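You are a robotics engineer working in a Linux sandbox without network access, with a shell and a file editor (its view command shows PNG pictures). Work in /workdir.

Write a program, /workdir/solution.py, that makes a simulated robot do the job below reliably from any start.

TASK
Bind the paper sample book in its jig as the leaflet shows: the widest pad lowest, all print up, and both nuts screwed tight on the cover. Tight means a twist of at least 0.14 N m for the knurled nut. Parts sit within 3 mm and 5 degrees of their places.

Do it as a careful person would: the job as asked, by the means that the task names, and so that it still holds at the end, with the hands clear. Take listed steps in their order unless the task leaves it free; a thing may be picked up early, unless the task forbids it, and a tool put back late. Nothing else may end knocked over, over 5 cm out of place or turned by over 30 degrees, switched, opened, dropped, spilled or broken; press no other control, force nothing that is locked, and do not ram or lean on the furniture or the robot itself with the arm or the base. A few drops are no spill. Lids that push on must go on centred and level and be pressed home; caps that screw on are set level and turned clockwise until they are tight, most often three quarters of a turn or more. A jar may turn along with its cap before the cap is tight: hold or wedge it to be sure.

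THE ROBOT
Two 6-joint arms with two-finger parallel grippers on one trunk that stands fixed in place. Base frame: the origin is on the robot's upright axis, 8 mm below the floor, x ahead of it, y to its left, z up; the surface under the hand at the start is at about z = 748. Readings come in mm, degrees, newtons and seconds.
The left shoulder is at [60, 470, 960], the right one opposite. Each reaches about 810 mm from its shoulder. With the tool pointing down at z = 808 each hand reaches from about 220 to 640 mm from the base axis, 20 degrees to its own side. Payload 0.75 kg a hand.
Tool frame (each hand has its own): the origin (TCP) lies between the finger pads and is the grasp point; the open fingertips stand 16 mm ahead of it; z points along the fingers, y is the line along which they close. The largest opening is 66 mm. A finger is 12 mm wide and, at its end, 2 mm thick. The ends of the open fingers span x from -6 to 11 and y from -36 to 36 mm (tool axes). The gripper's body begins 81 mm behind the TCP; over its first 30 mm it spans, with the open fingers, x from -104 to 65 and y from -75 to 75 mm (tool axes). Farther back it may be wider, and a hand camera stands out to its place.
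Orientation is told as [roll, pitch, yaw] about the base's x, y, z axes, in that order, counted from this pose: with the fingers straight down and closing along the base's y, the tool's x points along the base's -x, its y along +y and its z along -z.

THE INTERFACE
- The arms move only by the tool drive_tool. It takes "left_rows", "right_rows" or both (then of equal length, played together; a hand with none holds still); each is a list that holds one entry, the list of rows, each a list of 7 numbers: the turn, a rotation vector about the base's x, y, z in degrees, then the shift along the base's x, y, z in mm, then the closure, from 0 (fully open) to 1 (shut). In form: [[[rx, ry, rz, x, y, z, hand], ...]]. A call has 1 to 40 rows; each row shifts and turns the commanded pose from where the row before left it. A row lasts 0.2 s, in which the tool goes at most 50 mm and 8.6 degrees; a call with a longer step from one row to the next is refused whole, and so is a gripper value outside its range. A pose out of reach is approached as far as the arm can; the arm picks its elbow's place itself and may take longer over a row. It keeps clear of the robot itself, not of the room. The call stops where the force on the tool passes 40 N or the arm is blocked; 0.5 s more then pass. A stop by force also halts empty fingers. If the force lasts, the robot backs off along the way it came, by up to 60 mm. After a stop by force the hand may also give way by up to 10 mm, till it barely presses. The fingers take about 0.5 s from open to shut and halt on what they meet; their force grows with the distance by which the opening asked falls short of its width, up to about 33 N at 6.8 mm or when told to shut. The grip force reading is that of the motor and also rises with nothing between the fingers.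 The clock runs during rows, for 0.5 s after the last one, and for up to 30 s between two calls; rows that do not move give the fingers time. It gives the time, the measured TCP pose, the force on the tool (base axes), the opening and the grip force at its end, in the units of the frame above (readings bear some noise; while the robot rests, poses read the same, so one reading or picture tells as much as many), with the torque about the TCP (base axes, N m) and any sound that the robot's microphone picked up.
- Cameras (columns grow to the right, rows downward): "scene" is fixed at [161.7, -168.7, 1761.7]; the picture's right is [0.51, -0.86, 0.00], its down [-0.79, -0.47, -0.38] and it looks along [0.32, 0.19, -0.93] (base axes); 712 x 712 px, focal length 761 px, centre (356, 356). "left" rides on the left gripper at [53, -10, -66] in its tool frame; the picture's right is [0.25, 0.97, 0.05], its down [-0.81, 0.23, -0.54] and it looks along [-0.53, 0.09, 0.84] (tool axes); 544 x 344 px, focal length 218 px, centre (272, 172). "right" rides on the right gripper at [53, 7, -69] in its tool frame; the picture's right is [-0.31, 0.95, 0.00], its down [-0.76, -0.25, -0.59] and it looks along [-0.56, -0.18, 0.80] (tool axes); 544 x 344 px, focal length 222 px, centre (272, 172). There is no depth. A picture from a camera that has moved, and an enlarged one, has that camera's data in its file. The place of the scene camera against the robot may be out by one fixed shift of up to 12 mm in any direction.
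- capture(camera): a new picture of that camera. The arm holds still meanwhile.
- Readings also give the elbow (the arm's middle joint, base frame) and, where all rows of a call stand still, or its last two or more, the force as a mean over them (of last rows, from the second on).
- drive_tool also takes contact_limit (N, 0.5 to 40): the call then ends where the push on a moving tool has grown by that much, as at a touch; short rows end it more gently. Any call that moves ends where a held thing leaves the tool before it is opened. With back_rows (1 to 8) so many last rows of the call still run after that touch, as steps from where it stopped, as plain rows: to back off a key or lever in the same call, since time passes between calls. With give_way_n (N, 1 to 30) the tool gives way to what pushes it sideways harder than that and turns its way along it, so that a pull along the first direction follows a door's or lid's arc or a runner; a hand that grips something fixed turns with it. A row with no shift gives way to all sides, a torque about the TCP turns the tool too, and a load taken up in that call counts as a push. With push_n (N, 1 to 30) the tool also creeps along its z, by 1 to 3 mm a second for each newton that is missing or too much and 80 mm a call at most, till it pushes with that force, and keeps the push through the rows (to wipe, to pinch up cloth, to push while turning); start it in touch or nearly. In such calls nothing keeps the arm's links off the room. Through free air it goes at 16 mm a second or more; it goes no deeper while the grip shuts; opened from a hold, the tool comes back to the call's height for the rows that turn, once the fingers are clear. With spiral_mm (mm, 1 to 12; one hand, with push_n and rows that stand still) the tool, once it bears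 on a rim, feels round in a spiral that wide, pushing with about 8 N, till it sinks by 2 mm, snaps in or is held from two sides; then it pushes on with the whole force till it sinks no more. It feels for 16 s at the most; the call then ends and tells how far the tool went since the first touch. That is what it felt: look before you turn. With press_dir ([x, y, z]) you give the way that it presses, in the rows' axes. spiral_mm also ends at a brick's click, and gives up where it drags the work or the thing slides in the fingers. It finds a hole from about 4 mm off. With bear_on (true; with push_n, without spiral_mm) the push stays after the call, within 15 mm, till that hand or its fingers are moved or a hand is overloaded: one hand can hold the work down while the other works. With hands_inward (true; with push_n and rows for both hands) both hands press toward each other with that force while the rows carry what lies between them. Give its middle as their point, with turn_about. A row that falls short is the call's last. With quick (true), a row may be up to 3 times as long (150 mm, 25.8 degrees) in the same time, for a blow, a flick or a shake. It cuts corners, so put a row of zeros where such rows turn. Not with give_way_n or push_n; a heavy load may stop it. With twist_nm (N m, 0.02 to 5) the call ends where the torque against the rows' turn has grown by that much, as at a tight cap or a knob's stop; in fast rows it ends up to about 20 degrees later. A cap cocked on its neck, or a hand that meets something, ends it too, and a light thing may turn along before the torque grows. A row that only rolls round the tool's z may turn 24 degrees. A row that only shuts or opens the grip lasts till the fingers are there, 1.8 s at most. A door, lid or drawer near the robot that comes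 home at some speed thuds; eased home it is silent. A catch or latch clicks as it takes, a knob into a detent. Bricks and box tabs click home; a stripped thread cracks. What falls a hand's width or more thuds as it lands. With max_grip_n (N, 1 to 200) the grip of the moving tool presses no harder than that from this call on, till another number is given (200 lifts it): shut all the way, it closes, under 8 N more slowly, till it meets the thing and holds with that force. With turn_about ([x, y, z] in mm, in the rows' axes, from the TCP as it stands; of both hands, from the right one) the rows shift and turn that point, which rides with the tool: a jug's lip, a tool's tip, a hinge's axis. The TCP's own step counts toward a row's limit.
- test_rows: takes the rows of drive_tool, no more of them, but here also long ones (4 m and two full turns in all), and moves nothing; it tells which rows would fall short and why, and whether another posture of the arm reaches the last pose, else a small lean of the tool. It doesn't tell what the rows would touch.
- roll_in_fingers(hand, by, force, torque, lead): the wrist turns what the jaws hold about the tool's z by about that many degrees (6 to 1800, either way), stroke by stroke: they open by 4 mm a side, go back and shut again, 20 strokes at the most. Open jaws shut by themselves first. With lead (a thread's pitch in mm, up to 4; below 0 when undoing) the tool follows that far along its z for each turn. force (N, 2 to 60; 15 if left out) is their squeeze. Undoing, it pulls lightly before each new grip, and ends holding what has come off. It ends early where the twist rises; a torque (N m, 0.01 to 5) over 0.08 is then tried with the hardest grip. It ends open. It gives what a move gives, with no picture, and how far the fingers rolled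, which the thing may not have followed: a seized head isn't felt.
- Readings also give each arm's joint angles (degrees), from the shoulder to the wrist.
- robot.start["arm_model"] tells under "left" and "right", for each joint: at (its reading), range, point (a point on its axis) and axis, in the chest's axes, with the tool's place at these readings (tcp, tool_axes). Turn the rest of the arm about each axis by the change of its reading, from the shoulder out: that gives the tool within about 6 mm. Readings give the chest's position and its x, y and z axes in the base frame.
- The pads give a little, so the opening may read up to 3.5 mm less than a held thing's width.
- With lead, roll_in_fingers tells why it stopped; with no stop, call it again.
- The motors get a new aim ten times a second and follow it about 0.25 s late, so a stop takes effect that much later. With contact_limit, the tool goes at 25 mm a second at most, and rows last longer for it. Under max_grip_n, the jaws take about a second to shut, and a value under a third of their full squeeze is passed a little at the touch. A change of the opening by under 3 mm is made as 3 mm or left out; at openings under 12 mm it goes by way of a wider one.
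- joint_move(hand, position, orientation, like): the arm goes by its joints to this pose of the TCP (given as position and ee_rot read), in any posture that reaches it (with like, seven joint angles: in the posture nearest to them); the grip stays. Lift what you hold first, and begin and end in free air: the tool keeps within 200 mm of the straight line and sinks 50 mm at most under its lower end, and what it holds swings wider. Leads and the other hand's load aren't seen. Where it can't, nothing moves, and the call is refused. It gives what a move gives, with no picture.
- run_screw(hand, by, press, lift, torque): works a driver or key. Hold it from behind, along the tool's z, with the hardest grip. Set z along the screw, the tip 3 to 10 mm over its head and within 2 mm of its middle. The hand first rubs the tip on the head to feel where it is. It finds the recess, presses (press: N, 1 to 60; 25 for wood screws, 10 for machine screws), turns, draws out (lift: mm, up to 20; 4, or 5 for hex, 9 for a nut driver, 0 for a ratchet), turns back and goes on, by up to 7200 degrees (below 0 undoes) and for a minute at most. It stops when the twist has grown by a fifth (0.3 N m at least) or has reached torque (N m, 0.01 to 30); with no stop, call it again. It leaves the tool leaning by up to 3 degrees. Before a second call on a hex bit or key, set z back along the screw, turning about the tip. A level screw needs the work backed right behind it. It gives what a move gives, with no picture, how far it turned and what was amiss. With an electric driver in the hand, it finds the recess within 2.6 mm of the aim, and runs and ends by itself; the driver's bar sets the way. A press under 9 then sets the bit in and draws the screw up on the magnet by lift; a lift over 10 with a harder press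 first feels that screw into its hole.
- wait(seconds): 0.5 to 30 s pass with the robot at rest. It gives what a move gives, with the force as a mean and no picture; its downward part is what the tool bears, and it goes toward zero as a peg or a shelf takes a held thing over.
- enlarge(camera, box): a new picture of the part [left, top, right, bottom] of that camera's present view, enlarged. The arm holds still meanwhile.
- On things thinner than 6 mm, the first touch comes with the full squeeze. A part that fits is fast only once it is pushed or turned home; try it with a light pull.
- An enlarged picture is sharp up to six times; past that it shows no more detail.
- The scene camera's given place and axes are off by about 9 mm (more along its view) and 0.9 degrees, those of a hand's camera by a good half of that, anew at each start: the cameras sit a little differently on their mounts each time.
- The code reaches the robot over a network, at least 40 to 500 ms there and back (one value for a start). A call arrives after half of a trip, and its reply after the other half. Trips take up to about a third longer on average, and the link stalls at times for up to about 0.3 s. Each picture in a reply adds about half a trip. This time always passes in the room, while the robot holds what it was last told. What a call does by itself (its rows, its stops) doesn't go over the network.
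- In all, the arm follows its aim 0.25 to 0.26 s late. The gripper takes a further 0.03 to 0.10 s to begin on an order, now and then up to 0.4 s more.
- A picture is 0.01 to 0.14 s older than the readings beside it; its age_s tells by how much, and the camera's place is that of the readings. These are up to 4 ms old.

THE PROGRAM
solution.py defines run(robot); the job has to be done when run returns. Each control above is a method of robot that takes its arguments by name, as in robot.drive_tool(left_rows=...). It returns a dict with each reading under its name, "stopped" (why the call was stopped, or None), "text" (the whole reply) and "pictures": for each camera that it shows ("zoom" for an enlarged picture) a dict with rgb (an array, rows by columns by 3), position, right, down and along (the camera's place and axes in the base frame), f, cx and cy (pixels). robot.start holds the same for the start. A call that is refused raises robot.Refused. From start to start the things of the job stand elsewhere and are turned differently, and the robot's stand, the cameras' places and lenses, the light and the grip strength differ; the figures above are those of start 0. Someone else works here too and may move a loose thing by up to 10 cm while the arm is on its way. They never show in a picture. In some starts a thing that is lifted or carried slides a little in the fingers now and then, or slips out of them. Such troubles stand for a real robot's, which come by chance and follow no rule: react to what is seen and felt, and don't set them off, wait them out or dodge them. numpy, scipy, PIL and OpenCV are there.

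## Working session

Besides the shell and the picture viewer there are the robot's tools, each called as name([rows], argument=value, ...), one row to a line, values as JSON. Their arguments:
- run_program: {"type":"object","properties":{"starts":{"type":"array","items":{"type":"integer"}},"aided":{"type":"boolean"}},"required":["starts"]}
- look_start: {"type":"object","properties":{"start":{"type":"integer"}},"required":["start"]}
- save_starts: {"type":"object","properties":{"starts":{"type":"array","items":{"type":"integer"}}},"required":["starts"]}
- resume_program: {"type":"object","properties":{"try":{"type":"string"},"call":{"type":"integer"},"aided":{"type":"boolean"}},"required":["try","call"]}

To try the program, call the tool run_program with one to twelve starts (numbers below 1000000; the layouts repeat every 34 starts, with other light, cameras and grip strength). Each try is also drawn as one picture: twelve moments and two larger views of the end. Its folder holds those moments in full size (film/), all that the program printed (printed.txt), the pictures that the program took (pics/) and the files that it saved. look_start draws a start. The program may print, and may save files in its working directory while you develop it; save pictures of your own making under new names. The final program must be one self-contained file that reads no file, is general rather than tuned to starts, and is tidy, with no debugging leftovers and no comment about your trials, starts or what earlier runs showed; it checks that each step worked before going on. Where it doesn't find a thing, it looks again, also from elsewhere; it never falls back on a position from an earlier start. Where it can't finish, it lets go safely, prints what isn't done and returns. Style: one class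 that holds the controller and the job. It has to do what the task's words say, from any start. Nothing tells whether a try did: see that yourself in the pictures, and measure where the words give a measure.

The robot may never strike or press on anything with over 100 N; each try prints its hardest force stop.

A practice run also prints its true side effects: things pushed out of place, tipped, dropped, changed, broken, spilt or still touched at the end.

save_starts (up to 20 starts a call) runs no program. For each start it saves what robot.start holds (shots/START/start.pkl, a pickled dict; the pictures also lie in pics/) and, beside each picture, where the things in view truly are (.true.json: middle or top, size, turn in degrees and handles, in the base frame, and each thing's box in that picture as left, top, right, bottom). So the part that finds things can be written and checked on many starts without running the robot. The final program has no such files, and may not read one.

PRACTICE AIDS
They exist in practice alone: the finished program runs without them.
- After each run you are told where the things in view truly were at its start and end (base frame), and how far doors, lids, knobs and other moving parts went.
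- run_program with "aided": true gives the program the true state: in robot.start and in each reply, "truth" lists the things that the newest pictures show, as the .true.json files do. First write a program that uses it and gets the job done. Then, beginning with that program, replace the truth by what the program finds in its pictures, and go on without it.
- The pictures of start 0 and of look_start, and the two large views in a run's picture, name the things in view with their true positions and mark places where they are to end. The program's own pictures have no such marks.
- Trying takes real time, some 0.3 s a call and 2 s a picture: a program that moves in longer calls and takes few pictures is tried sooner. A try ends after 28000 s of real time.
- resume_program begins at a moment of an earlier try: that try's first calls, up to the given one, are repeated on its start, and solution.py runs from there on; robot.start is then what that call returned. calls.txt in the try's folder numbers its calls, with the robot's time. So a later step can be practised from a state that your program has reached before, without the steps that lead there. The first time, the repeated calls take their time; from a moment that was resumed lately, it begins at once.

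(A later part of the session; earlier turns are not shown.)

```bash
cd /workdir; wc -l src/*; cat src/a_head.py src/b_arm.py
```

```text
  134 src/a_head.py
  243 src/b_arm.py
  199 src/c_see.py
   87 src/d_fit.py
  133 src/dev.txt
  155 src/e_cal.py
  251 src/f_pick.py
  235 src/g_bind.py
   36 src/h_job.py
 1473 total
"""Binds the paper sample book: four pads and the cover go over the posts, two nuts hold them.

The arms' readings are off by degrees, so each arm is first calibrated against the jig with its own
camera. Things are found by colour and measured by fitting their edges. Poses are 4 x 4 matrices;
lengths are in mm and angles in degrees.
"""
from functools import partial
from itertools import product
from types import SimpleNamespace as Record

import cv2
import numpy as np
from numpy.linalg import inv, norm
from scipy import ndimage
from scipy.spatial.transform import Rotation

X, Y, Z = np.eye(3)

# The arm.
UPPER_ARM, ELBOW_OFFSET, FOREARM, HAND = 300.0, 60.0, 300.0, 199.7
JOINT_LOW = np.array([-103, -83, 18, -153, 12, -174])
JOINT_HIGH = np.array([103, 69.5, 168, 153, 125, 174])
JOINT_MARGIN = np.array([3, 1.5, 12, 3, 3, 3])
STEADY_ELBOW = 40.0  # With a straighter elbow the tool's height wavers.
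PARKED = np.array([-10.0, -25, 105, 0, 95, 0])
FULL_OPENING = 66.0
FRICTION = 2.5  # The upward force that a freely sinking hand reads.
FINGERTIP = np.array([3.4, 0, 16])
# By how much a joint's reading passes its command when it has turned backward, and forward;
# the arm's weight adds as much as these loads at the tool would (N).
TRAIL = np.array([[0.11, 0.34, 0.66, 0.1, 0.15, 0.13], [-0.14, -0.33, 0.05, -0.1, -0.16, -0.13]])
WEIGHT = np.array([[0, 20, 0, 0.5, 0.6, 0], [0, 5, 0, 0.5, 0.6, 0]])
RELIEF = np.array([[1, 1.6, 1, 1, 1, 1], [1, 0.95, 1, 1, 1, 1]])  # Pressing down also eases the shoulder's friction.
START_TRAIL = np.array([0, 0.88, 0.32, 0, 0, 0])
TRAIL_DOUBT = np.array([0.14, 0.4, 0.5, 0.18, 0.3, 0.24])
STIFFNESS = np.array([750, 4600, 4000, 180, 650, 180])  # N mm for each degree.
# How far the commanded pose may be off after a stop, and how far it may creep from move to move.
COMMAND_DOUBT, COMMAND_CREEP = np.array([2, 2, 4, 0.4, 0.4, 0.3]), np.array([0.6, 0.6, 0.6, 0.02, 0.02, 0.05])
# The front upper edge of the robot's beam (x, z), and balls in the tool's frame that have to keep off it.
BEAM, BALLS, BALL_RADII = np.array([154, 834]), np.array([[-87, 0, -130], [0, 0, -71]]), np.array([60, 100])
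# How far the joints' readings, the arm's base and the camera's mount may be off.
CALIBRATION_DOUBT = np.array([[1, 1, 1, 2, 2, 2], [1, 1, 1, 0.1, 0.1, 0.1], [0.8, 0.8, 1, 0.3, 0.3, 0.2]])

# The things at full size; their common scale is measured. A thing's frame lies in the middle of its
# lower face, x along it and y toward the edge with the holes. The jig's lies in its upper face.
PLATE = (230.0, 100.0, 8.0)
BOARD = (160.0, 56.0, 4.0)
POST_X, POST_Y, POST_TOP, POST_RADIUS, CHAMFER, COVER_TOP = 55.0, 17.0, 56.0, 2.5, 1.0, 48.0
HOLE_INSET, HOLE_RADIUS, NUT_BORE, NUT_HEAD = 11.0, 3.25, 2.8, 10.0
SIZES = {"blue": (160.0, 56.0, 10.0), "green": (160.0, 50.0, 10.0), "yellow": (160.0, 44.0, 10.0),
         "pink": (160.0, 38.0, 10.0), "dark": (160.0, 32.0, 4.0), "brass": (22.0, 22.0, 14.0)}
NAMES = {"blue": "blue pad", "green": "green pad", "yellow": "yellow pad", "pink": "pink pad",
         "dark": "front cover", "brass": "nut"}
LEAFLET_LEAN = 30.0
# How far the table reaches before the jig, and how near the wall may be behind it.
TABLE_FRONT, WALL = 195.0, 338.0

PITCH, YAW_STEP = 0.8, 5
TOUCH = 4.0  # N; enough to tell that a thing has landed.
PRESS = 5.5  # N; it keeps the book down in the jig while a nut is turned.
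# The nuts need 0.14 N m; the wrist's friction adds about 0.03 to a reading.
SEATING_TWIST, FIRM_TWIST, FIRM_READINGS = 0.11, 0.185, 6
CARRY_HEIGHT, DRAW, REGRASP_COST = 45.0, 45.0, 2.0

# Redness, yellowness and lightness against the table's (logarithms), and how much each may differ.
TINTS = {"table": ((0, 0, -0.1), (0.07, 0.09, 0.22)),
         "blue": ((-0.08, -0.11, 0.32), (0.11, 0.18, 0.16)),
         "green": ((-0.18, 0.36, 0.23), (0.11, 0.15, 0.30)),
         "yellow": ((0.19, 0.95, 0.36), (0.10, 0.28, 0.25)),
         "pink": ((0.45, 0.24, 0.39), (0.16, 0.15, 0.30)),
         "dark": ((0.13, 0.20, -0.62), (0.10, 0.12, 0.30)),
         "brass": ((0.33, 1.25, -0.35), (0.15, 0.42, 0.6)),
         "wood": ((0.37, 0.72, 0.02), (0.14, 0.25, 0.30)),
         "white": ((0.15, 0.25, 0.68), (0.12, 0.15, 0.28))}

# The map of the table: its first cell, its cells' size and their number.
MAP_ORIGIN, MAP_CELL, MAP_SHAPE = np.array([130.0, -620.0]), 2.0, (360, 620)
UNSEEN = 9.0
FAINT = (0.12, 0.35)


def pose(shift=(0, 0, 0), turn=(0, 0, 0)):
    """The pose with this origin and this rotation vector."""
    matrix = np.eye(4)
    matrix[:3, :3] = cv2.Rodrigues(np.radians(np.asarray(turn, float)))[0]
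    matrix[:3, 3] = shift
    return matrix


def turned(axis, angle):
    return pose(turn=axis * angle)


def from_vector(vector):
    return pose(vector[:3], vector[3:])


def to_vector(matrix):
    return np.r_[matrix[:3, 3], Rotation.from_matrix(matrix[:3, :3]).as_rotvec(degrees=True)]


def apply(matrix, points):
    return np.asarray(points) @ matrix[:3, :3].T + matrix[:3, 3]


def unit(vectors):
    return vectors / np.maximum(norm(vectors, axis=-1, keepdims=True), 1e-9)


def grid(*axes):
    return np.array(list(product(*axes)), float)


def edge(start, end, inward, count, side=(0, 0, 0)):
    """Samples of an edge, each four points: on it, along it, inside it, and at its side's foot."""
    points = np.linspace(start, end, count)
    along = 0.1 * unit(points[-1] - points[0])
    return np.stack([points, points + along, points + inward, points + side], 1)


# In the tool's frame: corners around one shut finger, points on it, and points on the gripper's body and the wrist.
FINGER = np.vstack([grid((-2.5, 9.5), (-1, 3.5), (17,)), grid((-17, 18.5), (3, 21), (-25,)),
                    grid((-28, 29), (6, 34), (-58,)), grid((-28, 29), (6, 34), (-80,))])
FINGER_SKIN = np.linspace(*np.linspace(FINGER[:4], FINGER[8:12], 10).reshape(-1, 2, 2, 3).swapaxes(0, 1), 5).reshape(-1, 3)
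BODY = np.vstack([grid(np.linspace(-28, 28, 5), np.linspace(-68, 68, 9), (-58,)),
                  grid((-30, 0, 30), np.linspace(-75, 75, 11), (-81, -130)),
                  grid((40, 52, 65), np.linspace(-40, 40, 7), (-66, -100)),
                  grid(np.linspace(-104, -40, 6), np.linspace(-32, 32, 6), (-97,)),
                  grid((-120,), (-32, 0, 32), (-123, -145)), grid((-45, 45), (-45, 45), (-170, -230))])


class BookBinder:
    """Controls both arms and does the job."""

    def __init__(self, robot):
        self.robot = robot
        self.arms = [self.new_arm("left", -1), self.new_arm("right", 1)]
        self.scale = 0.96
        self.table = 742.0
        self.jig = self.leaflet = None
        self.sightings = []
        self.cast = np.zeros(3)
        self.stack = BOARD[2]
        self.map = np.full(MAP_SHAPE + (3,), UNSEEN, np.float32)
        self.cells = MAP_ORIGIN + MAP_CELL * np.moveaxis(np.indices(MAP_SHAPE), 0, -1)

    def new_arm(self, name, side):
        start = self.robot.start
        picture = start["pictures"][name]
        arm = Record(name=name, side=side, shoulder=np.array([60.0, -470 * side, 960]),
                     offsets=np.zeros(6), base=np.eye(4), mount_error=np.eye(4), finger_fit=np.eye(4),
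                     mount=inv(self.read_pose(start, name)) @ self.picture_pose(picture),
                     closure=0.0, parked=False, held=None, table_tint=None)
        self.read(arm, start)
        arm.command, arm.doubt = arm.joints - START_TRAIL, np.diag(COMMAND_DOUBT ** 2)
        arm.wide = self.new_view(arm, picture)
        return arm

    # ---- The arms' geometry ----

    @staticmethod
    def read_pose(reply, name):
        tool = pose(reply[name + "_position"])
        tool[:3, :3] = Rotation.from_euler("xyz", reply[name + "_ee_rot"], degrees=True).as_matrix()
        return tool @ turned(Y, 180)

    def read(self, arm, reply):
        tool = self.read_pose(reply, arm.name)
        arm.joints, arm.opening = self.inverse(arm, tool), reply[arm.name + "_opening"]
        arm.force, arm.torque = reply[arm.name + "_force"][2], -tool[:3, 2] @ reply[arm.name + "_torque"]

    @staticmethod
    def forward(arm, joints):
        """The tool's pose as the robot reckons it from these joint angles."""
        waist, shoulder, elbow, forearm, wrist, roll = joints
        return (pose(arm.shoulder, Z * arm.side * waist) @ turned(Y, shoulder)
                @ pose((ELBOW_OFFSET, 0, UPPER_ARM), Y * (elbow - 90))
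                @ pose(X * FOREARM, X * arm.side * forearm) @ turned(Y, wrist)
                @ turned(X, arm.side * roll) @ pose(X * HAND, Y * 90))

    @staticmethod
    def inverse(arm, tool):
        """Undoes forward; for a pose out of reach the elbow comes out straight."""
        wrist = tool[:3, 3] - HAND * tool[:3, 2] - arm.shoulder
        span, upper = norm(wrist), np.hypot(UPPER_ARM, ELBOW_OFFSET)
        crook = np.arctan2(ELBOW_OFFSET, UPPER_ARM)
        bend, lift = np.arccos(np.clip([(span ** 2 - upper ** 2 - FOREARM ** 2) / (2 * upper * FOREARM),
                                        (span ** 2 + upper ** 2 - FOREARM ** 2) / (2 * upper * span)], -1, 1))
        waist, shoulder, elbow = np.degrees([np.arctan2(wrist[1], wrist[0]),
                                             np.arccos(wrist[2] / span) - lift - crook, bend + crook])
        rest = turned(Y, 90 - shoulder - elbow) @ turned(Z, -waist) @ tool
        return np.r_[arm.side * waist, shoulder, elbow,
                     np.degrees([arm.side * np.arctan2(rest[1, 2], -rest[2, 2]), np.arccos(rest[0, 2]),
                                 arm.side * np.arctan2(rest[0, 1], -rest[0, 0])])]

    def tool(self, arm, joints=None):
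        """The tool's true pose at these readings, or now."""
        return arm.base @ self.forward(arm, (arm.joints if joints is None else joints) + arm.offsets)

    def solve(self, arm, tool):
        """The readings at which the tool truly has this pose."""
        return self.inverse(arm, inv(arm.base) @ tool) - arm.offsets

    def give(self, arm, joints):
        """By how much the joints' commands must lie ahead for the tool to press straight down with 1 N."""
        levers = [(self.tool(arm, joints + turn) - self.tool(arm, joints))[2, 3] for turn in np.eye(6)]
        return -np.degrees(levers) / STIFFNESS

    def trail(self, arm, joints, press=0.0):
        """By how much the readings pass the commands, for joints that turn backward and forward."""
        return TRAIL + (WEIGHT - press * RELIEF) * self.give(arm, joints)

    def strain(self, arm, tool):
        """A cost that grows toward the joints' limits and the robot's body and is infinite past them."""
        joints = self.solve(arm, tool)
        room = (np.minimum(joints - JOINT_LOW, JOINT_HIGH - joints) - JOINT_MARGIN) / [5, 5, 10, 20, 8, 5]
        if room.min() > 0 and tool[0, 3] < 400:
            balls = apply(self.forward(arm, joints), BALLS)[:, ::2]
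            room = np.r_[room, (norm(np.maximum(balls - BEAM, 0), axis=1) - BALL_RADII) / 8]
        return np.exp(-room).sum() if room.min() > 0 else np.inf

    # ---- Keeping clear ----

    def clearance(self, points, loose=22.0):
        """How far the points keep above the book and loose things this high, and from the leaflet and the wall."""
        level = np.where(np.abs(points[:, 1]) > 520, 125.0, loose)
        if self.jig is not None:
            local = apply(inv(self.jig), points) / self.scale
            on_book = (np.abs(local[:, :2]) < (84, 32)).all(1)
            at_post = np.hypot(np.abs(local[:, 0]) - POST_X, local[:, 1] - POST_Y) < 14
            level[on_book] = (PLATE[2] + np.minimum(max(self.stack, 12), 70 + 1.6 * local[on_book, 1])) * self.scale
            level[at_post] = (PLATE[2] + POST_TOP + 6) * self.scale
        return (points[:, 2] - self.table - level).min(), self.back_gap(points).min()

    def back_gap(self, points):
        if self.leaflet is None:
            return 545 + 0.55 * (points[:, 2] - self.table) - points[:, 0]
        across, back, up = apply(inv(self.leaflet.pose), points).T
        lean = np.radians(LEAFLET_LEAN)
        gap = np.max([np.abs(across) - self.leaflet.width / 2, up - self.leaflet.height,
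                      up * np.sin(lean) - back * np.cos(lean)], 0)
        return np.minimum(gap, WALL - apply(inv(self.jig), points)[:, 1])

    def route(self, arm, start, goal, height):
        """Joint angles from start to goal that keep the hand and its load over height and off the leaflet."""
        tips = grid((-1, 10), (-36, 36), (16,))
        if arm.held:
            tips = np.vstack([tips, apply(arm.held.pose, self.outline(arm.held.kind))])
        count = int(np.abs((goal - start) / [4, 4, 5, 6, 6, 7]).max()) + 3
        tools = [self.tool(arm, joints) for joints in np.linspace(start, goal, count)]
        needs = np.zeros((count, 3))
        for need, tool in zip(needs, tools):
            body, ends = apply(tool, BODY), apply(tool, tips)
            need[2] = max(0, self.table + height - ends[:, 2].min(), 15 - self.clearance(body)[0],
                          12 - self.clearance(ends)[0])
            while need[0] < 250 and self.back_gap(np.vstack([body, ends]) + need * [-1, 0, 1]).min() < 15:
                need[0] += 5
        apart = np.abs(np.subtract.outer(np.arange(count), np.arange(count)))
        needs = (needs[None] - 12 * np.maximum(apart - 1, 0)[..., None]).max(1) * [-1, 0, 1]
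        path = [self.solve(arm, pose(need) @ tool) for need, tool in zip(needs, tools)]
        path = np.unwrap([start] + path, period=360, axis=0)[1:]
        return list(np.clip(path, JOINT_LOW + JOINT_MARGIN - 3, JOINT_HIGH)) + [goal]

    # ---- Moving ----

    def drive(self, arm, commands, speed=220.0, **options):
        """Sends the arm through these joint commands; tells whether nothing stopped it."""
        rows, joints, ahead = [], arm.command, list(commands)[::-1]
        while ahead:
            start, end = self.forward(arm, joints), self.forward(arm, ahead[-1])
            turn, shift = to_vector(end @ inv(start))[3:], end[:3, 3] - start[:3, 3]
            count = np.ceil(max(norm(shift) / (0.2 * speed), norm(turn) / 8.4))
            if count > 1:
                ahead.append(joints + (ahead[-1] - joints) / count)
            else:
                joints = ahead.pop()
                rows.append((np.r_[turn, shift, arm.closure].tolist(), joints))
        rows += [([0.0] * 6 + [arm.closure], joints)] * 2
        for first in range(0, len(rows), 40):
            batch, steps = zip(*rows[first:first + 40])
            reply = self.robot.drive_tool(**{arm.name + "_rows": [list(batch)]}, **options)
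            self.read(arm, reply)
            arm.command = steps[-1]
            if reply["stopped"] or "out of reach" in reply["text"]:
                arm.command, arm.doubt = arm.joints - self.trail(arm, arm.joints)[1], np.diag(COMMAND_DOUBT ** 2)
                return False
        return True

    def follow(self, arm, path, press=0.0, **options):
        """Leads the readings along a path, commanding each joint ahead by as much as it trails or gives."""
        path, expected = np.array(path), arm.joints
        most, least = np.swapaxes([self.trail(arm, joints, press) for joints in path], 0, 1)
        forward = 0.5 + 0.5 * np.clip(np.diff([arm.joints, *path], axis=0) / 0.15, -1, 1)
        if press:
            forward[:, 1] = np.minimum(2 * forward[:, 1], 1)
        trail = most + forward * (least - most)
        if press:
            return self.drive(arm, path - trail, **options)
        for low, high in zip(path - trail + least, path - trail + most):
            expected = np.clip(expected, low, high)
        taut = arm.joints - 0.7 * trail[0] - 0.15 * (most + least)[0]
        free = self.drive(arm, [taut, *(path - trail)], **options)
        if free:
            self.anchor(arm, arm.joints - expected)
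        return free

    def anchor(self, arm, surprise):
        """The commanded pose cannot be read; a Kalman filter infers it from where a free arm comes to rest."""
        start = self.forward(arm, arm.command)

        def change(error):
            return self.inverse(arm, pose(error[:3]) @ start @ pose(turn=error[3:])) - self.inverse(arm, start)

        slope = np.transpose([change(0.01 * step) / 0.01 for step in np.eye(6)])
        doubt = arm.doubt + np.diag(COMMAND_CREEP ** 2)
        gain = doubt @ slope.T @ inv(slope @ doubt @ slope.T + np.diag(TRAIL_DOUBT ** 2))
        arm.command, arm.doubt = arm.command + change(gain @ surprise), doubt - gain @ slope @ doubt

    def line(self, arm, goal, speed=100.0, **options):
        """Moves the tool straight to a pose."""
        start = self.tool(arm)
        change = to_vector(inv(start) @ goal)
        count = int(max(norm(change[:3]) / 20, norm(change[3:]) / 6)) + 1
        path = [self.solve(arm, start @ from_vector(change * (k + 1) / count)) for k in range(count)]
        path = np.unwrap([arm.joints] + path, period=360, axis=0)[1:]
        return self.follow(arm, np.clip(path, JOINT_LOW, JOINT_HIGH), speed=speed, **options)

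    def nudge(self, arm, goal, shift):
        """Shifts the tool a little, and most of the way back to the vertical through a pose."""
        level = pose(Z * (self.tool(arm) - goal)[2, 3]) @ goal
        here, ahead = self.solve(arm, level), self.solve(arm, pose(shift) @ level)
        command = arm.command + ahead - here + 0.65 * (here - arm.joints)
        if ahead[1] > here[1]:
            command[1] = max(command[1], min(ahead[1], arm.joints[1] + 0.3) - 0.75)
        return self.drive(arm, [command])

    def lower(self, arm, goal, step=3.0, press=5.0):
        """Goes on down to a pose in steps that undo the drift; gives the height that is left.

        It ends early where the tool presses with about that force, or falls far behind its command.
        A soft arm that presses down also pushes outward, so a stalled tool is braced against that.
        """
        height, behind, brace, braced = (self.tool(arm) - goal)[2, 3], 0.0, 0.0, 0.0
        while height > 0.5 and behind < 3 * press and (behind < 2 or arm.force < FRICTION + press):
            down = min(step / 2 if brace else step, height + 1)
            sway = (self.tool(arm, arm.joints + self.give(arm, arm.joints)) - self.tool(arm))[:2, 3]
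            free = self.nudge(arm, goal, np.r_[(brace - braced) * sway, -down])
            height, before = (self.tool(arm) - goal)[2, 3], height
            behind = max(0.0, behind + 0.8 * down + height - before) if free else np.inf
            stalled = before - height < down / 2 and arm.force > FRICTION + 1
            brace, braced = stalled * (arm.force - FRICTION + 1), brace
        return height

    def travel(self, arm, goal, height=90.0):
        """Moves the tool through free air to a pose, once the other arm is out of the way."""
        for other in self.arms:
            if other is not arm:
                self.park(other)
        arm.parked = False
        return self.cross(arm, self.solve(arm, goal), height)

    def cross(self, arm, joints, height):
        return self.follow(arm, self.route(arm, arm.joints, joints, height))

    def park(self, arm):
        if not arm.parked:
            arm.parked = self.cross(arm, PARKED, 160.0) or self.cross(arm, PARKED, 160.0)

    def relax(self, arm):
        """Takes back the part of the command that only presses."""
        most, least = self.trail(arm, arm.joints)
        self.drive(arm, [arm.joints - 0.75 * np.clip(arm.joints - arm.command, least, most) - (least + most) / 8])

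    def spread(self, arm, opening):
        arm.closure = float(np.clip(1 - opening / FULL_OPENING, 0, 1))
        self.drive(arm, [])
```

```bash
cd /workdir; cat src/f_pick.py
```

```text
    # ---- Finding and picking up ----

    def find(self, kind, near):
        """Measures the pose of a loose thing; of two nuts, the one nearer to a place."""
        for offset in (0.0, 40.0, None):
            places = [(score, place) for score, place in self.spot(kind, count=4) if score > FAINT[kind == "brass"]]
            for _, place in sorted(places, key=lambda found: norm(found[1][:3, 3] - near) / 3000 - min(found[0], 0.7)):
                found = self.inspect(kind, place)
                if found is not None:
                    return found
            if offset is not None:
                self.survey(offset)
        raise RuntimeError(f"the {NAMES[kind]} was not found")

    def inspect(self, kind, place):
        """Looks at a place from two sides; gives the thing's pose if it is there or close by."""
        arm = min(self.arms, key=lambda arm: norm(place[:3, 3] - arm.shoulder) + 60 * arm.parked)
        arm.closure = 0.0
        for _ in range(3):
            if not self.visit(arm, apply(place, self.outline(kind)), 250):
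                return None
            self.chart(self.look(arm))
            before, (here, around) = place, (self.spot(kind, place[:3, 3], reach)[0] for reach in (15, 130))
            score, place = around if here[0] < 0.7 * around[0] else here
            if score < FAINT[kind == "brass"]:
                return None
            if norm(place[:3, 3] - before[:3, 3]) > 30:
                continue
            points = apply(place @ pose(6 * Z), self.outline(kind))
            views = [self.look(arm, points, 16)]
            self.visit(arm, points, 190, unlike=views)
            views.append(self.look(arm, points, 24))
            found = self.measure(kind, place, [(view, self.camera(view)) for view in views])
            if found.share > 0.6:
                return found.pose
        return None

    def measure(self, kind, place, views):
        """Fits a thing that lies near a place, maybe raised or tilted, and either way round."""
        if kind == "brass":
            return self.fit(self.model(kind), place, (8, 8, 8, 1, 1, 0.01), views, (8, 5, 3, 1.5, 1))
        starts = [place @ pose(Z * rise, Y * tilt) for rise, tilt in ((0, 0), (12, 0), (12, 10), (12, -10))]
        rough = max((self.fit(self.model(kind, holes=False), place @ pose(6 * Z), (10, 10, 10, 8, 8, 5), views,
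                              (10, 7, 4, 2, 1), start) for start in starts), key=lambda found: found.hits)
        return max((self.fit(self.model(kind), rough.pose @ turned(Z, yaw), (2,) * 6, views, (1.5, 1))
                    for yaw in (0, 180)), key=lambda found: found.hits)

    @staticmethod
    def grasp(kind, yaw, lean, along):
        """The tool's pose in a thing's frame; a lean sends the wrist toward the tool's -x."""
        height = {"brass": 7.0, "dark": 0.5}.get(kind, 2.0) + abs(lean) / 15
        return turned(Z, yaw) @ pose((along, 0, height), X * 180) @ turned(Y, lean) @ pose(-FINGERTIP)

    def grasps(self, kind):
        """The ways to hold a thing, each with its own cost."""
        choices = product((0,), np.arange(-40, 41, 2.5), (0,)) if kind == "brass" else product(
            (0, 180), range(-35, 41, 5), range(-63, 64, 9))
        return [(((lean - 12) / 40) ** 2 + (along / 45) ** 2, self.grasp(kind, yaw, lean, along))
                for yaw, lean, along in choices]

    def stance(self, arm, tool, opening=None):
        """The cost of coming down to a pose of the tool; with an opening, the fingers have to miss the book."""
        cost = self.strain(arm, tool)
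        gap = min(self.clearance(apply(tool, BODY))) if cost < np.inf else 0
        if gap > 2 and opening is not None:
            fingers = np.vstack([(FINGER_SKIN + Y * opening / 2) * (1, side, 1) for side in (-1, 1)])
            gap = min(gap, self.clearance(apply(tool, fingers), -50.0)[0])
        return max(cost, self.strain(arm, pose(50 * Z) @ tool)) + np.exp(1 - gap / 6) if gap > 2 else np.inf

    def bareness(self, points, kind):
        """How bare of other things than this kind the table is at these points."""
        tints = self.sample(self.map, ((points[..., :2] - MAP_ORIGIN) / MAP_CELL)[..., ::-1], cv2.INTER_NEAREST)
        return np.maximum(self.likeness(tints, "table"), self.likeness(tints, kind) * (kind != "brass"))

    def effort(self, arm, kind, grasp, place, on_book=False):
        """The least cost of holding a thing at a place, and the pose of the thing for it."""
        best, half = (np.inf, place), SIZES[kind][1] * self.scale / 2
        for yaw in range(0, 360, 15 if kind == "brass" else 360):
            thing = place @ turned(Z, yaw)
            cost = self.stance(arm, thing @ grasp, None if on_book else 2 * half + 12)
            if cost < best[0] and not on_book:
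                beside = grid((-8, 0, 8), np.outer((-1, 1), half + np.array([4, 8, 12])).ravel(), (0,)) + FINGERTIP
                cost += 4 * (1 - self.bareness(apply(thing @ grasp, beside), kind).mean())
            best = min(best, (cost, thing), key=lambda choice: choice[0])
        return best

    def options(self, kind, place, on_book=False):
        return [Record(arm=arm, grasp=grasp, cost=own / 2 + cost, place=thing)
                for arm, (own, grasp) in product(self.arms, self.grasps(kind))
                for cost, thing in [self.effort(arm, kind, grasp, place, on_book)]]

    def free_places(self, kind):
        """Costs and poses at which a thing can be laid down and taken anew, the barest first."""
        places, chance = [], np.random.default_rng(0)
        spans = (np.linspace(-half, half, 15) for half in np.array(SIZES[kind][:2]) * self.scale / 2 + 12)
        footprint, facing = grid(*spans, (0,)), to_vector(self.jig)[5]
        for x, y, yaw in product(range(240, 660, 20), range(-400, 401, 25), range(0, 360, 360 if kind == "brass" else 30)):
            place = pose((x, y, self.table), Z * (facing + yaw))
            points = apply(place, footprint)
            local = apply(inv(self.jig), points)[:, :2]
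            if (np.abs(local) < np.array(PLATE[:2]) * self.scale / 2).all(1).any() or local[:, 1].min() < -TABLE_FRONT - 10:
                continue
            covered = np.mean(self.bareness(points, kind) < 0.3)
            if covered < (0.02 if kind == "brass" else 0.4) and self.back_gap(points).min() > 0:
                places.append((12 * covered + chance.random() / 2, place))
        return sorted(places, key=lambda choice: choice[0])

    def plan(self, kind, place, seat):
        """A grasp that takes a thing to its seat, or else one and the place where it changes grip."""
        starts, ends = self.options(kind, place), self.options(kind, seat, True)
        start, end = min(zip(starts, ends), key=lambda pair: pair[0].cost + pair[1].cost)
        best = Record(cost=start.cost + end.cost, take=start, goal=end.place, direct=True)
        starts, ends = ([option for arm in self.arms for option in sorted(
            (option for option in options if option.arm is arm and option.cost < np.inf),
            key=lambda option: option.cost)[:20:3 if kind == "brass" else 1]] for options in (starts, ends))
        if not ends:
            raise RuntimeError(f"no hand can bring the {NAMES[kind]} to the posts")
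        least = REGRASP_COST + sum(min((option.cost for option in options), default=np.inf) for options in (starts, ends))
        for own, stop in self.free_places(kind) if least < best.cost else ():
            if least + own + 0.2 > best.cost:
                break
            cost, start, goal = min(((option.cost + cost, option, goal) for option in starts
                                     for cost, goal in [self.effort(option.arm, kind, option.grasp, stop)]),
                                    key=lambda choice: choice[0])
            cost += REGRASP_COST + own
            if cost < best.cost:
                cost += min(option.cost + self.effort(option.arm, kind, option.grasp, stop)[0] for option in ends)
            if cost < best.cost:
                best = Record(cost=cost, take=start, goal=goal, direct=False)
        return best

    def draw_nearer(self, kind, place):
        """Hooks the shut fingers behind a thing that lies too far out, near one end, and draws it in."""
        choices, half = [], np.array(SIZES[kind][:2]) * self.scale / 2
        for arm, end in product(self.arms, (-1, 1)):
            out = unit((place[:3, 3] - arm.shoulder) * (1, 1, 0))
            pull, after = pose(-DRAW * out), pose(-DRAW * out) @ place
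            hook = place[:3, 3] + out * (half[1] + 9)
            if kind != "brass":
                side = np.sign(out @ place[:3, 1])
                pull, pivot = pose(-DRAW * side * place[:3, 1] * (1, 1, 0)), pose(-X * end * half[0] / 2)
                hook = apply(place, (end * (half[0] - 20), side * (half[1] + 9), 0))
                after = place @ pivot @ turned(Z, -20 * side * end) @ inv(pivot)
            covered = 1 - self.bareness(apply(after, self.outline(kind)), kind).mean()
            own = min(5, *(option.cost for option in self.options(kind, after))) + 6 * covered if covered < 0.6 else np.inf
            for yaw, lean in product(range(0, 360, 15), range(-40, 41, 5)):
                tool = pose(hook) @ self.grasp(kind, yaw, lean, 0)
                choices.append((own + (lean / 40) ** 2 + self.stance(arm, tool, 0) + self.stance(arm, pull @ tool, 0),
                                arm, tool, pull))
        cost, arm, tool, pull = min(choices, key=lambda choice: choice[0])
        if cost == np.inf:
            raise RuntimeError(f"the {NAMES[kind]} cannot be reached")
        arm.closure = 1.0
        self.travel(arm, pose(45 * Z) @ tool, 60.0)
        self.line(arm, pose(22 * Z) @ tool)
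        self.lower(arm, tool, 5.0, TOUCH)
        for step in range(9):
            goal = pose(pull[:3, 3] * step / 9) @ tool
            self.nudge(arm, goal, pull[:3, 3] / 9 + Z * np.clip((goal - self.tool(arm))[2, 3] / 2, -1, 1))
        self.line(arm, pose(45 * Z - pull[:3, 3] / 9) @ self.tool(arm))

    def glance(self, arm, kind, place, doubt, reaches):
        """The pose of a thing as a hand sees it from close above, or None if it is not at this place."""
        view = self.look(arm, apply(place, self.outline(kind)), 24)
        found = self.fit(self.model(kind), place, np.multiply(self.freedom(kind), doubt), [(view, self.camera(view))], reaches)
        return found.pose if found.share > 0.5 else None

    def pick(self, kind, take):
        """Takes a thing up; tells whether it is in the hand."""
        arm, place, grasp = take.arm, take.place, take.grasp
        width = SIZES[kind][1] * self.scale
        arm.closure = 0.0
        self.travel(arm, place @ pose(50 * Z) @ grasp, 60.0)
        for height, opening, reaches in ((50, FULL_OPENING, (7, 4, 2, 1)), (22, width + 12, (3, 1.5, 0.9))):
            arm.closure = max(0.0, 1 - opening / FULL_OPENING)
            self.line(arm, place @ pose(height * Z) @ grasp)
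            place = self.glance(arm, kind, place, (4, 4, 1, 1, 1, 2), reaches)
            if place is None:
                return False
        self.lower(arm, place @ grasp, 5.0, 8.0)
        self.relax(arm)
        self.spread(arm, 0)
        arm.held = Record(kind=kind, pose=inv(self.tool(arm)) @ place)
        arm.held.pose[1, 3] = 0
        if self.holds(arm):
            self.line(arm, pose(40 * Z) @ self.tool(arm))
            if self.holds(arm) and self.measure_held(arm):
                return True
            if self.holds(arm):
                self.line(arm, place @ pose(3 * Z) @ grasp)
        self.let_go(arm)
        return False

    @staticmethod
    def freedom(kind):
        """A nut's turn about its own axis does not show."""
        return (1, 1, 1, 1, 1, 0.001 if kind == "brass" else 1)

    def holds(self, arm, kind=None):
        """Whether the fingers stand as far apart as the thing is wide, less what their pads give."""
        return abs(arm.opening + 1.1 - SIZES[kind or arm.held.kind][1] * self.scale) < 3

    def measure_held(self, arm):
        """Measures how the thing sits in the fingers; tells whether that worked."""
        held = arm.held
        view, finest = self.look(arm, apply(self.tool(arm) @ held.pose, self.outline(held.kind)), 24), 0.5
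        if held.kind == "brass":
            view, finest = self.unmasked(view), 1.0
        doubt = np.multiply(self.freedom(held.kind), (5, 1, 3, 3, 5, 1))
        found = max((self.fit(self.model(held.kind), held.pose, doubt, [(view, arm.mount @ arm.mount_error)], reaches)
                     for reaches in ((2, 1, finest), (10, 6, 3, 1.5, 1, finest))), key=lambda found: found.hits)
        if found.share > 0.45:
            held.pose = found.pose
        return found.share > 0.45

    def let_go(self, arm):
        self.relax(arm)
        self.spread(arm, SIZES[arm.held.kind][1] * self.scale + 12)
        arm.held = None
        self.line(arm, pose(45 * Z) @ self.tool(arm))

    def lay_down(self, arm, place):
        if self.travel(arm, pose(30 * Z) @ place @ inv(arm.held.pose), CARRY_HEIGHT):
            self.measure_held(arm)
            self.line(arm, pose(12 * Z) @ place @ inv(arm.held.pose))
        if self.holds(arm):
            self.lower(arm, place @ inv(arm.held.pose), 5.0)
        self.let_go(arm)

    def fetch(self, kind, seat):
        """Gets a thing into a hand that can bring it to its seat; gives that arm and the seat's pose for it."""
        place = None
        for _ in range(8):
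            place = self.find(kind, seat[:3, 3]) if place is None else place
            plan = self.plan(kind, place, seat)
            if plan.cost > 8:
                self.draw_nearer(kind, place)
            elif self.pick(kind, plan.take):
                self.wipe(kind, place)
                if plan.direct:
                    return plan.take.arm, plan.goal
                self.lay_down(plan.take.arm, plan.goal)
                place = plan.goal
            place = self.inspect(kind, place)
        raise RuntimeError(f"the {NAMES[kind]} could not be picked up")

    def wipe(self, kind, place):
        """Takes a thing off the map."""
        local = np.abs((self.cells - place[:2, 3]) @ place[:2, :2])
        self.map[(local < np.array(SIZES[kind][:2]) / 2 + 8).all(2) & (self.likeness(self.map, "wood") < 0.5)] = 0
```

```bash
cd /workdir; cat src/g_bind.py src/h_job.py
```

```text
    # ---- Binding ----

    def seat(self, kind, post=0.0):
        """Where a part belongs on the stack, or a nut on its post."""
        return self.jig @ pose(np.array([post, POST_Y, self.stack]) * self.scale - self.holes(kind).mean(0))

    def lookout(self, arm, start, tips):
        """A pose close to this one from which the camera sees the posts' tips past the fingers and their load."""
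        view, lens = self.look(arm), inv(arm.mount @ arm.mount_error)
        self.blank(view, view.free, apply(lens @ arm.held.pose, self.outline(arm.held.kind)))
        window = cv2.distanceTransform(view.free, cv2.DIST_L2, 3)

        def cost(tool):
            seen = np.minimum(self.sample(window, self.pixels(view, apply(lens @ inv(tool), tips))) / 15, 1)
            cramped = min(self.clearance(apply(tool, BODY))) < 12
            return norm(tool - start) / 100 + self.strain(arm, tool) / 2 - 2 * np.mean(seen ** 2) + 9 * cramped

        sideways = range(-60, 61, 12)
        return min((pose(shift) @ start for shift in grid(sideways, sideways, (24, 45, 70))), key=cost)

    def spot_post(self, view, tip):
        """How far beside this place a view shows a post's chamfered tip, or None if it does not."""
        camera, radius = self.camera(view), POST_RADIUS * self.scale
        eye, neck = camera[:3, 3] - tip, -Z * CHAMFER * self.scale
        ring, across = self.circle_edges(neck, radius, 0.25, 24), unit(np.cross(Z, eye))
        edges = np.vstack([self.circle_edges(0 * Z, radius + neck[2], 0.25, 24), ring[ring[:, 0, :2] @ eye[:2] < 0]]
                          + [edge(radius * out + neck, radius * out - 7 * Z, -0.25 * out, 6) for out in (-across, across)])
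        shifts = grid(*[np.arange(-3.5, 3.55, 0.1)] * 2, (0,))
        inner, outer = (self.sample(view.rgb, self.pixels(view, apply(inv(camera), tip + shifts[:, None] + points)))
                        for points in (edges[:, 2], 2 * edges[:, 0] - edges[:, 2]))
        score = np.log(4 + norm(inner - outer, axis=2)).mean(1)
        best = shifts[score.argmax()]
        rival = score[norm(shifts - best, axis=1) > 0.7].max()
        return best[:2] if score.max() > max(np.median(score) + 0.95, rival + 0.2) else None

    def sight_posts(self, arm, seat):
        """Corrects a seat by where the hand that holds the thing for it sees the posts."""
        above = seat @ pose(Z * (POST_TOP - self.stack) * self.scale)
        tips = apply(above, self.holes(arm.held.kind))
        self.travel(arm, self.lookout(arm, above @ inv(arm.held.pose), tips), CARRY_HEIGHT)
        slopes, shifts = [np.diag([0.05, 0.05, 0.3, 0.3])], [np.zeros(4)]
        for tip in tips:
            view = self.look(arm, tip[None], 28)
            shift, ray = self.spot_post(view, tip), tip - self.camera(view)[:3, 3]
            if shift is not None:
                slopes.append(np.c_[np.eye(3, 2), -ray / ray[2], np.radians(np.cross(Z, tip - seat[:3, 3]))][:2])
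                shifts.append(shift)
        *shift, yaw = np.linalg.lstsq(np.vstack(slopes), np.concatenate(shifts), rcond=None)[0]
        return pose(shift) @ seat @ turned(Z, yaw)

    def view_book(self, arm, points):
        """Looks at these points of the book from two sides."""
        arm.closure, views = 0.0, []
        for _ in range(2):
            self.visit(arm, apply(self.jig @ pose(15 * Z), self.outline("wood")), 215, unlike=views)
            self.sight_jig(self.look(arm, apply(self.jig, self.outline("wood"))), self.jig, (3, 1.5, 1), 0.6)
            views.append(self.look(arm, points, 8))
        return [(view, self.camera(view)) for view in views]

    def touch_cover(self, arm, seat):
        """Corrects the height of a nut's seat by touching the cover beside the post with the held nut."""
        beside = pose(-24 * self.jig[:3, 0] * np.sign((inv(self.jig) @ seat)[0, 3])) @ seat
        self.travel(arm, pose(30 * Z) @ beside @ inv(arm.held.pose), CARRY_HEIGHT)
        if not self.holds(arm):
            return seat
        self.measure_held(arm)
        self.line(arm, pose(14 * Z) @ beside @ inv(arm.held.pose))
        self.lower(arm, pose(-6 * Z) @ beside @ inv(arm.held.pose), press=TOUCH)
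        seat = pose(Z * self.hole_height(arm, seat)) @ seat
        self.line(arm, pose(28 * Z) @ self.tool(arm))
        return seat

    def hole_height(self, arm, seat):
        """How far the held thing's higher hole is above its seat."""
        return apply(inv(seat) @ self.tool(arm) @ arm.held.pose, self.holes(arm.held.kind))[:, 2].max()

    @staticmethod
    def scatter(tries):
        """Aims that spiral outward from try to try."""
        return pose(apply(turned(Z, 137.5 * tries), X * 0.3 * np.sqrt(tries)))

    def thread(self, arm, seat):
        """Gets the held thing's holes over the posts' tips; gives its corrected seat, or None if it is lost."""
        held, tips = arm.held, (POST_TOP - self.stack) * self.scale
        nut = held.kind == "brass"
        for tries in range(12):
            if tries % 3 == 0:
                aim = self.sight_posts(arm, self.touch_cover(arm, seat) if nut else seat)
            self.line(arm, pose(Z * (tips + 24)) @ aim @ inv(held.pose))
            if not self.holds(arm):
                return None
            before = self.hole_height(arm, aim)
            self.measure_held(arm)
            if nut:  # The touch tells a nut's height better than the picture does.
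                aim = pose(Z * (self.hole_height(arm, aim) - before)) @ aim
            goal = pose(Z * tips) @ aim @ self.scatter(tries) @ inv(held.pose)
            self.line(arm, pose(15 * Z) @ goal)
            self.lower(arm, pose(4 * Z) @ goal)
            for _ in range(4):
                if norm((self.tool(arm) - goal)[:2, 3]) > 0.9:
                    self.nudge(arm, goal, 0 * Z)
            self.lower(arm, pose(-6 * Z) @ goal, press=TOUCH)
            if not nut:
                self.measure_held(arm)
            if self.hole_height(arm, aim) < tips - (1.3 if nut else 3.5):
                return aim
            if nut:  # A short turn backward frees it, should it have caught the thread after all.
                self.follow(arm, [self.solve(arm, self.tool(arm) @ held.pose @ turned(Z, 8) @ inv(held.pose))], 1.0)
            self.line(arm, pose(22 * Z) @ self.tool(arm))
        raise RuntimeError(f"the {NAMES[held.kind]} does not go over the posts")

    def slide_down(self, arm, seat):
        """Takes the held part down the posts, keeping it level and easing it past where it sticks."""
        misses, blocked = 0, False
        while self.holds(arm):
            height = self.hole_height(arm, seat)
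            if height < (1.8 + misses / 5 if arm.held.kind == "dark" else 3.5):
                return
            misses += blocked
            if misses > 12:
                raise RuntimeError(f"the {NAMES[arm.held.kind]} does not go down the posts")
            goal = seat @ self.scatter(misses) @ inv(arm.held.pose)
            if blocked:
                self.line(arm, pose(Z * (height + 5)) @ goal)
            blocked = self.lower(arm, pose(Z * max(height - 7, -1)) @ goal) > 0.5
            self.measure_held(arm)

    def put_on(self, kind, post=0.0):
        """Puts a thing over the posts; gives its pose as seen afterwards."""
        for _ in range(5):
            arm, seat = self.fetch(kind, self.seat(kind, post))
            seat = self.thread(arm, seat)
            if seat is not None and kind != "brass":
                self.slide_down(arm, seat)
            self.let_go(arm)
            found = self.check_seat(arm, kind, post)
            if found is not None:
                return found
        raise RuntimeError(f"the {NAMES[kind]} does not stay on the posts")

    def check_seat(self, arm, kind, post=0.0):
        """The pose of a thing on the posts, or None if it is not there."""
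        seat = self.seat(kind, post)
        guess = seat @ pose(Z * 3 * (kind == "brass"))
        views = self.view_book(arm, apply(guess, self.outline(kind)))
        found = self.fit(self.model(kind), guess, np.multiply(self.freedom(kind), (2, 2, 4, 3, 3, 2)), views, (5, 3, 2, 1))
        seated = (np.abs(to_vector(inv(seat @ pose(3 * Z)) @ found.pose)) < (3.2, 3.2, 5, 8, 8, 3)).all()
        return found.pose if seated and found.share > 0.5 else None

    def add(self, kind):
        """Puts a pad or the cover on the stack."""
        self.put_on(kind)
        self.stack += SIZES[kind][2]

    # ---- Screwing ----

    def longest_stroke(self, seat):
        """The arm that can turn a nut farthest in one grip, and its grasps in the nut's seat, clockwise."""
        choices = []
        for arm, lean in product(self.arms, range(0, 41, 5)):
            grasp = self.grasp("brass", 0, -lean, 0)
            hold = np.array([turned(Z, -yaw) @ grasp for yaw in range(0, 720, YAW_STEP)])
            easy = [self.strain(arm, tool) < 1 and self.solve(arm, tool)[2] > STEADY_ELBOW
                    and min(self.clearance(apply(tool, BODY))) > 15 for tool in seat @ pose(10 * Z) @ hold]
            choices += [(len(hold[run]) * YAW_STEP - 2.5 * lean, arm, hold[run])
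                        for run in ndimage.find_objects(ndimage.label(easy)[0]) if len(hold[run]) >= 10]
        if not choices:
            raise RuntimeError("a post cannot be reached")
        return max(choices, key=lambda choice: choice[0])[1:]

    def straddle(self, arm, nut, grasp):
        """Sets the open fingers on both sides of a nut on its post; gives its pose as seen, or None."""
        arm.closure = 1 - (SIZES["brass"][1] * self.scale + 14) / FULL_OPENING
        for _ in range(4):
            self.travel(arm, pose(24 * Z) @ nut @ grasp)
            seen = self.glance(arm, "brass", nut, (3, 3, 0.2, 0.05, 0.05, 1), (5, 3, 1.5, 1))
            if seen is not None:
                tool = seen @ grasp
                self.line(arm, pose(13 * Z) @ tool)
                if -4 < self.lower(arm, pose(0.5 * Z) @ tool, 3.5) < 1 and norm((self.tool(arm) - tool)[:2, 3]) < 2.2:
                    return seen
        return None

    def turn_nut(self, arm, nut, hold, step, limit=np.inf):
        """Grips a nut and turns it through these grasps, so many at a time; gives the twists.

        It ends early where the twist passes the limit or the fingers slide off their place.
        """
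        nut = self.straddle(arm, nut, hold[0])
        if nut is None:
            return []
        closure, twists, shift = arm.closure, [], np.zeros(3)
        self.spread(arm, 0)
        held = inv(self.tool(arm)) @ nut
        held[1, 3] = 0
        tools = nut @ hold[1:] @ inv(held @ hold[0])
        for part in np.split(tools, range(step, len(tools), step)) if self.holds(arm, "brass") else ():
            free = self.follow(arm, [self.solve(arm, pose(shift) @ tool) for tool in part], PRESS)
            twists.append(-arm.torque / part[-1][2, 2])
            drift = (self.tool(arm) - part[-1]) @ held[:, 3]
            shift[:2] -= drift[:2] / 2
            if not (free and twists[-1] < limit and norm(drift[:2]) < 3.5 and -4 < drift[2] < 2
                    and self.holds(arm, "brass")):
                break
        arm.closure = closure
        self.follow(arm, [arm.joints], PRESS / 4)
        return twists

    def fasten(self, post):
        """Sets a nut on a post, runs it down in long strokes and tightens it in short ones."""
        nut = self.put_on("brass", post)
        arm, hold = self.longest_stroke(self.seat("brass", post))
        short, twists, firm = hold[min(len(hold) // 2 - 1, len(hold) - 10):][:10], [], 0
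        for _ in range(14):
            place = self.seat("brass", post)
            place[:3, 3], height = nut[:3, 3], nut[2, 3] - place[2, 3]
            if firm >= FIRM_READINGS and height < 1.5:
                return
            for _ in range(5):
                if max(twists, default=0) > SEATING_TWIST:
                    twists = self.turn_nut(arm, place, short, 1)
                    firm += sum(twist > FIRM_TWIST for twist in twists) * (height < 1.5)
                else:
                    step = 5 if height > 1.3 else 3
                    twists = self.turn_nut(arm, place, hold, step, SEATING_TWIST)
                    down = np.clip(height, 0, PITCH * min(len(twists) * step, len(hold)) * YAW_STEP / 360)
                    place, height = pose(-Z * down) @ place, height - down
                if not twists or firm >= FIRM_READINGS:
                    break
            self.line(arm, pose(40 * Z) @ self.tool(arm))
            nut = self.check_seat(arm, "brass", post)
            if nut is None:
                raise RuntimeError("a nut is no longer in its place")
        raise RuntimeError("a nut does not get tight")

    # ---- The job ----

    def prepare(self):
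        for arm in self.arms:
            self.calibrate(arm)
        self.survey()

    def withdraw(self):
        """Lays down what a hand still holds and takes both hands out of the way."""
        for arm in sorted(self.arms, key=lambda arm: arm.parked):
            if arm.held:
                kind, grasp = arm.held.kind, inv(arm.held.pose)
                places = [self.effort(arm, kind, grasp, place) for _, place in self.free_places(kind)[:250]]
                self.lay_down(arm, min(places, key=lambda choice: choice[0])[1])
            self.park(arm)

    def bind(self):
        steps = [("finding the jig and the leaflet", self.prepare)]
        steps += [(f"adding the {NAMES[kind]}", partial(self.add, kind)) for kind in SIZES if kind != "brass"]
        steps += [(f"fastening the {side} nut", partial(self.fasten, post))
                  for side, post in (("left", -POST_X), ("right", POST_X))]
        try:
            while steps:
                steps[0][1]()
                del steps[0]
            print("The book is bound and both nuts are tight.")
        except (RuntimeError, self.robot.Refused) as trouble:
            print(f"Stopped: {trouble}. Not done: {', '.join(name for name, _ in steps)}.")
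        try:
            self.withdraw()
        except (ValueError, self.robot.Refused) as trouble:
            print(f"The hands are not clear: {trouble}.")


def run(robot):
    BookBinder(robot).bind()
```

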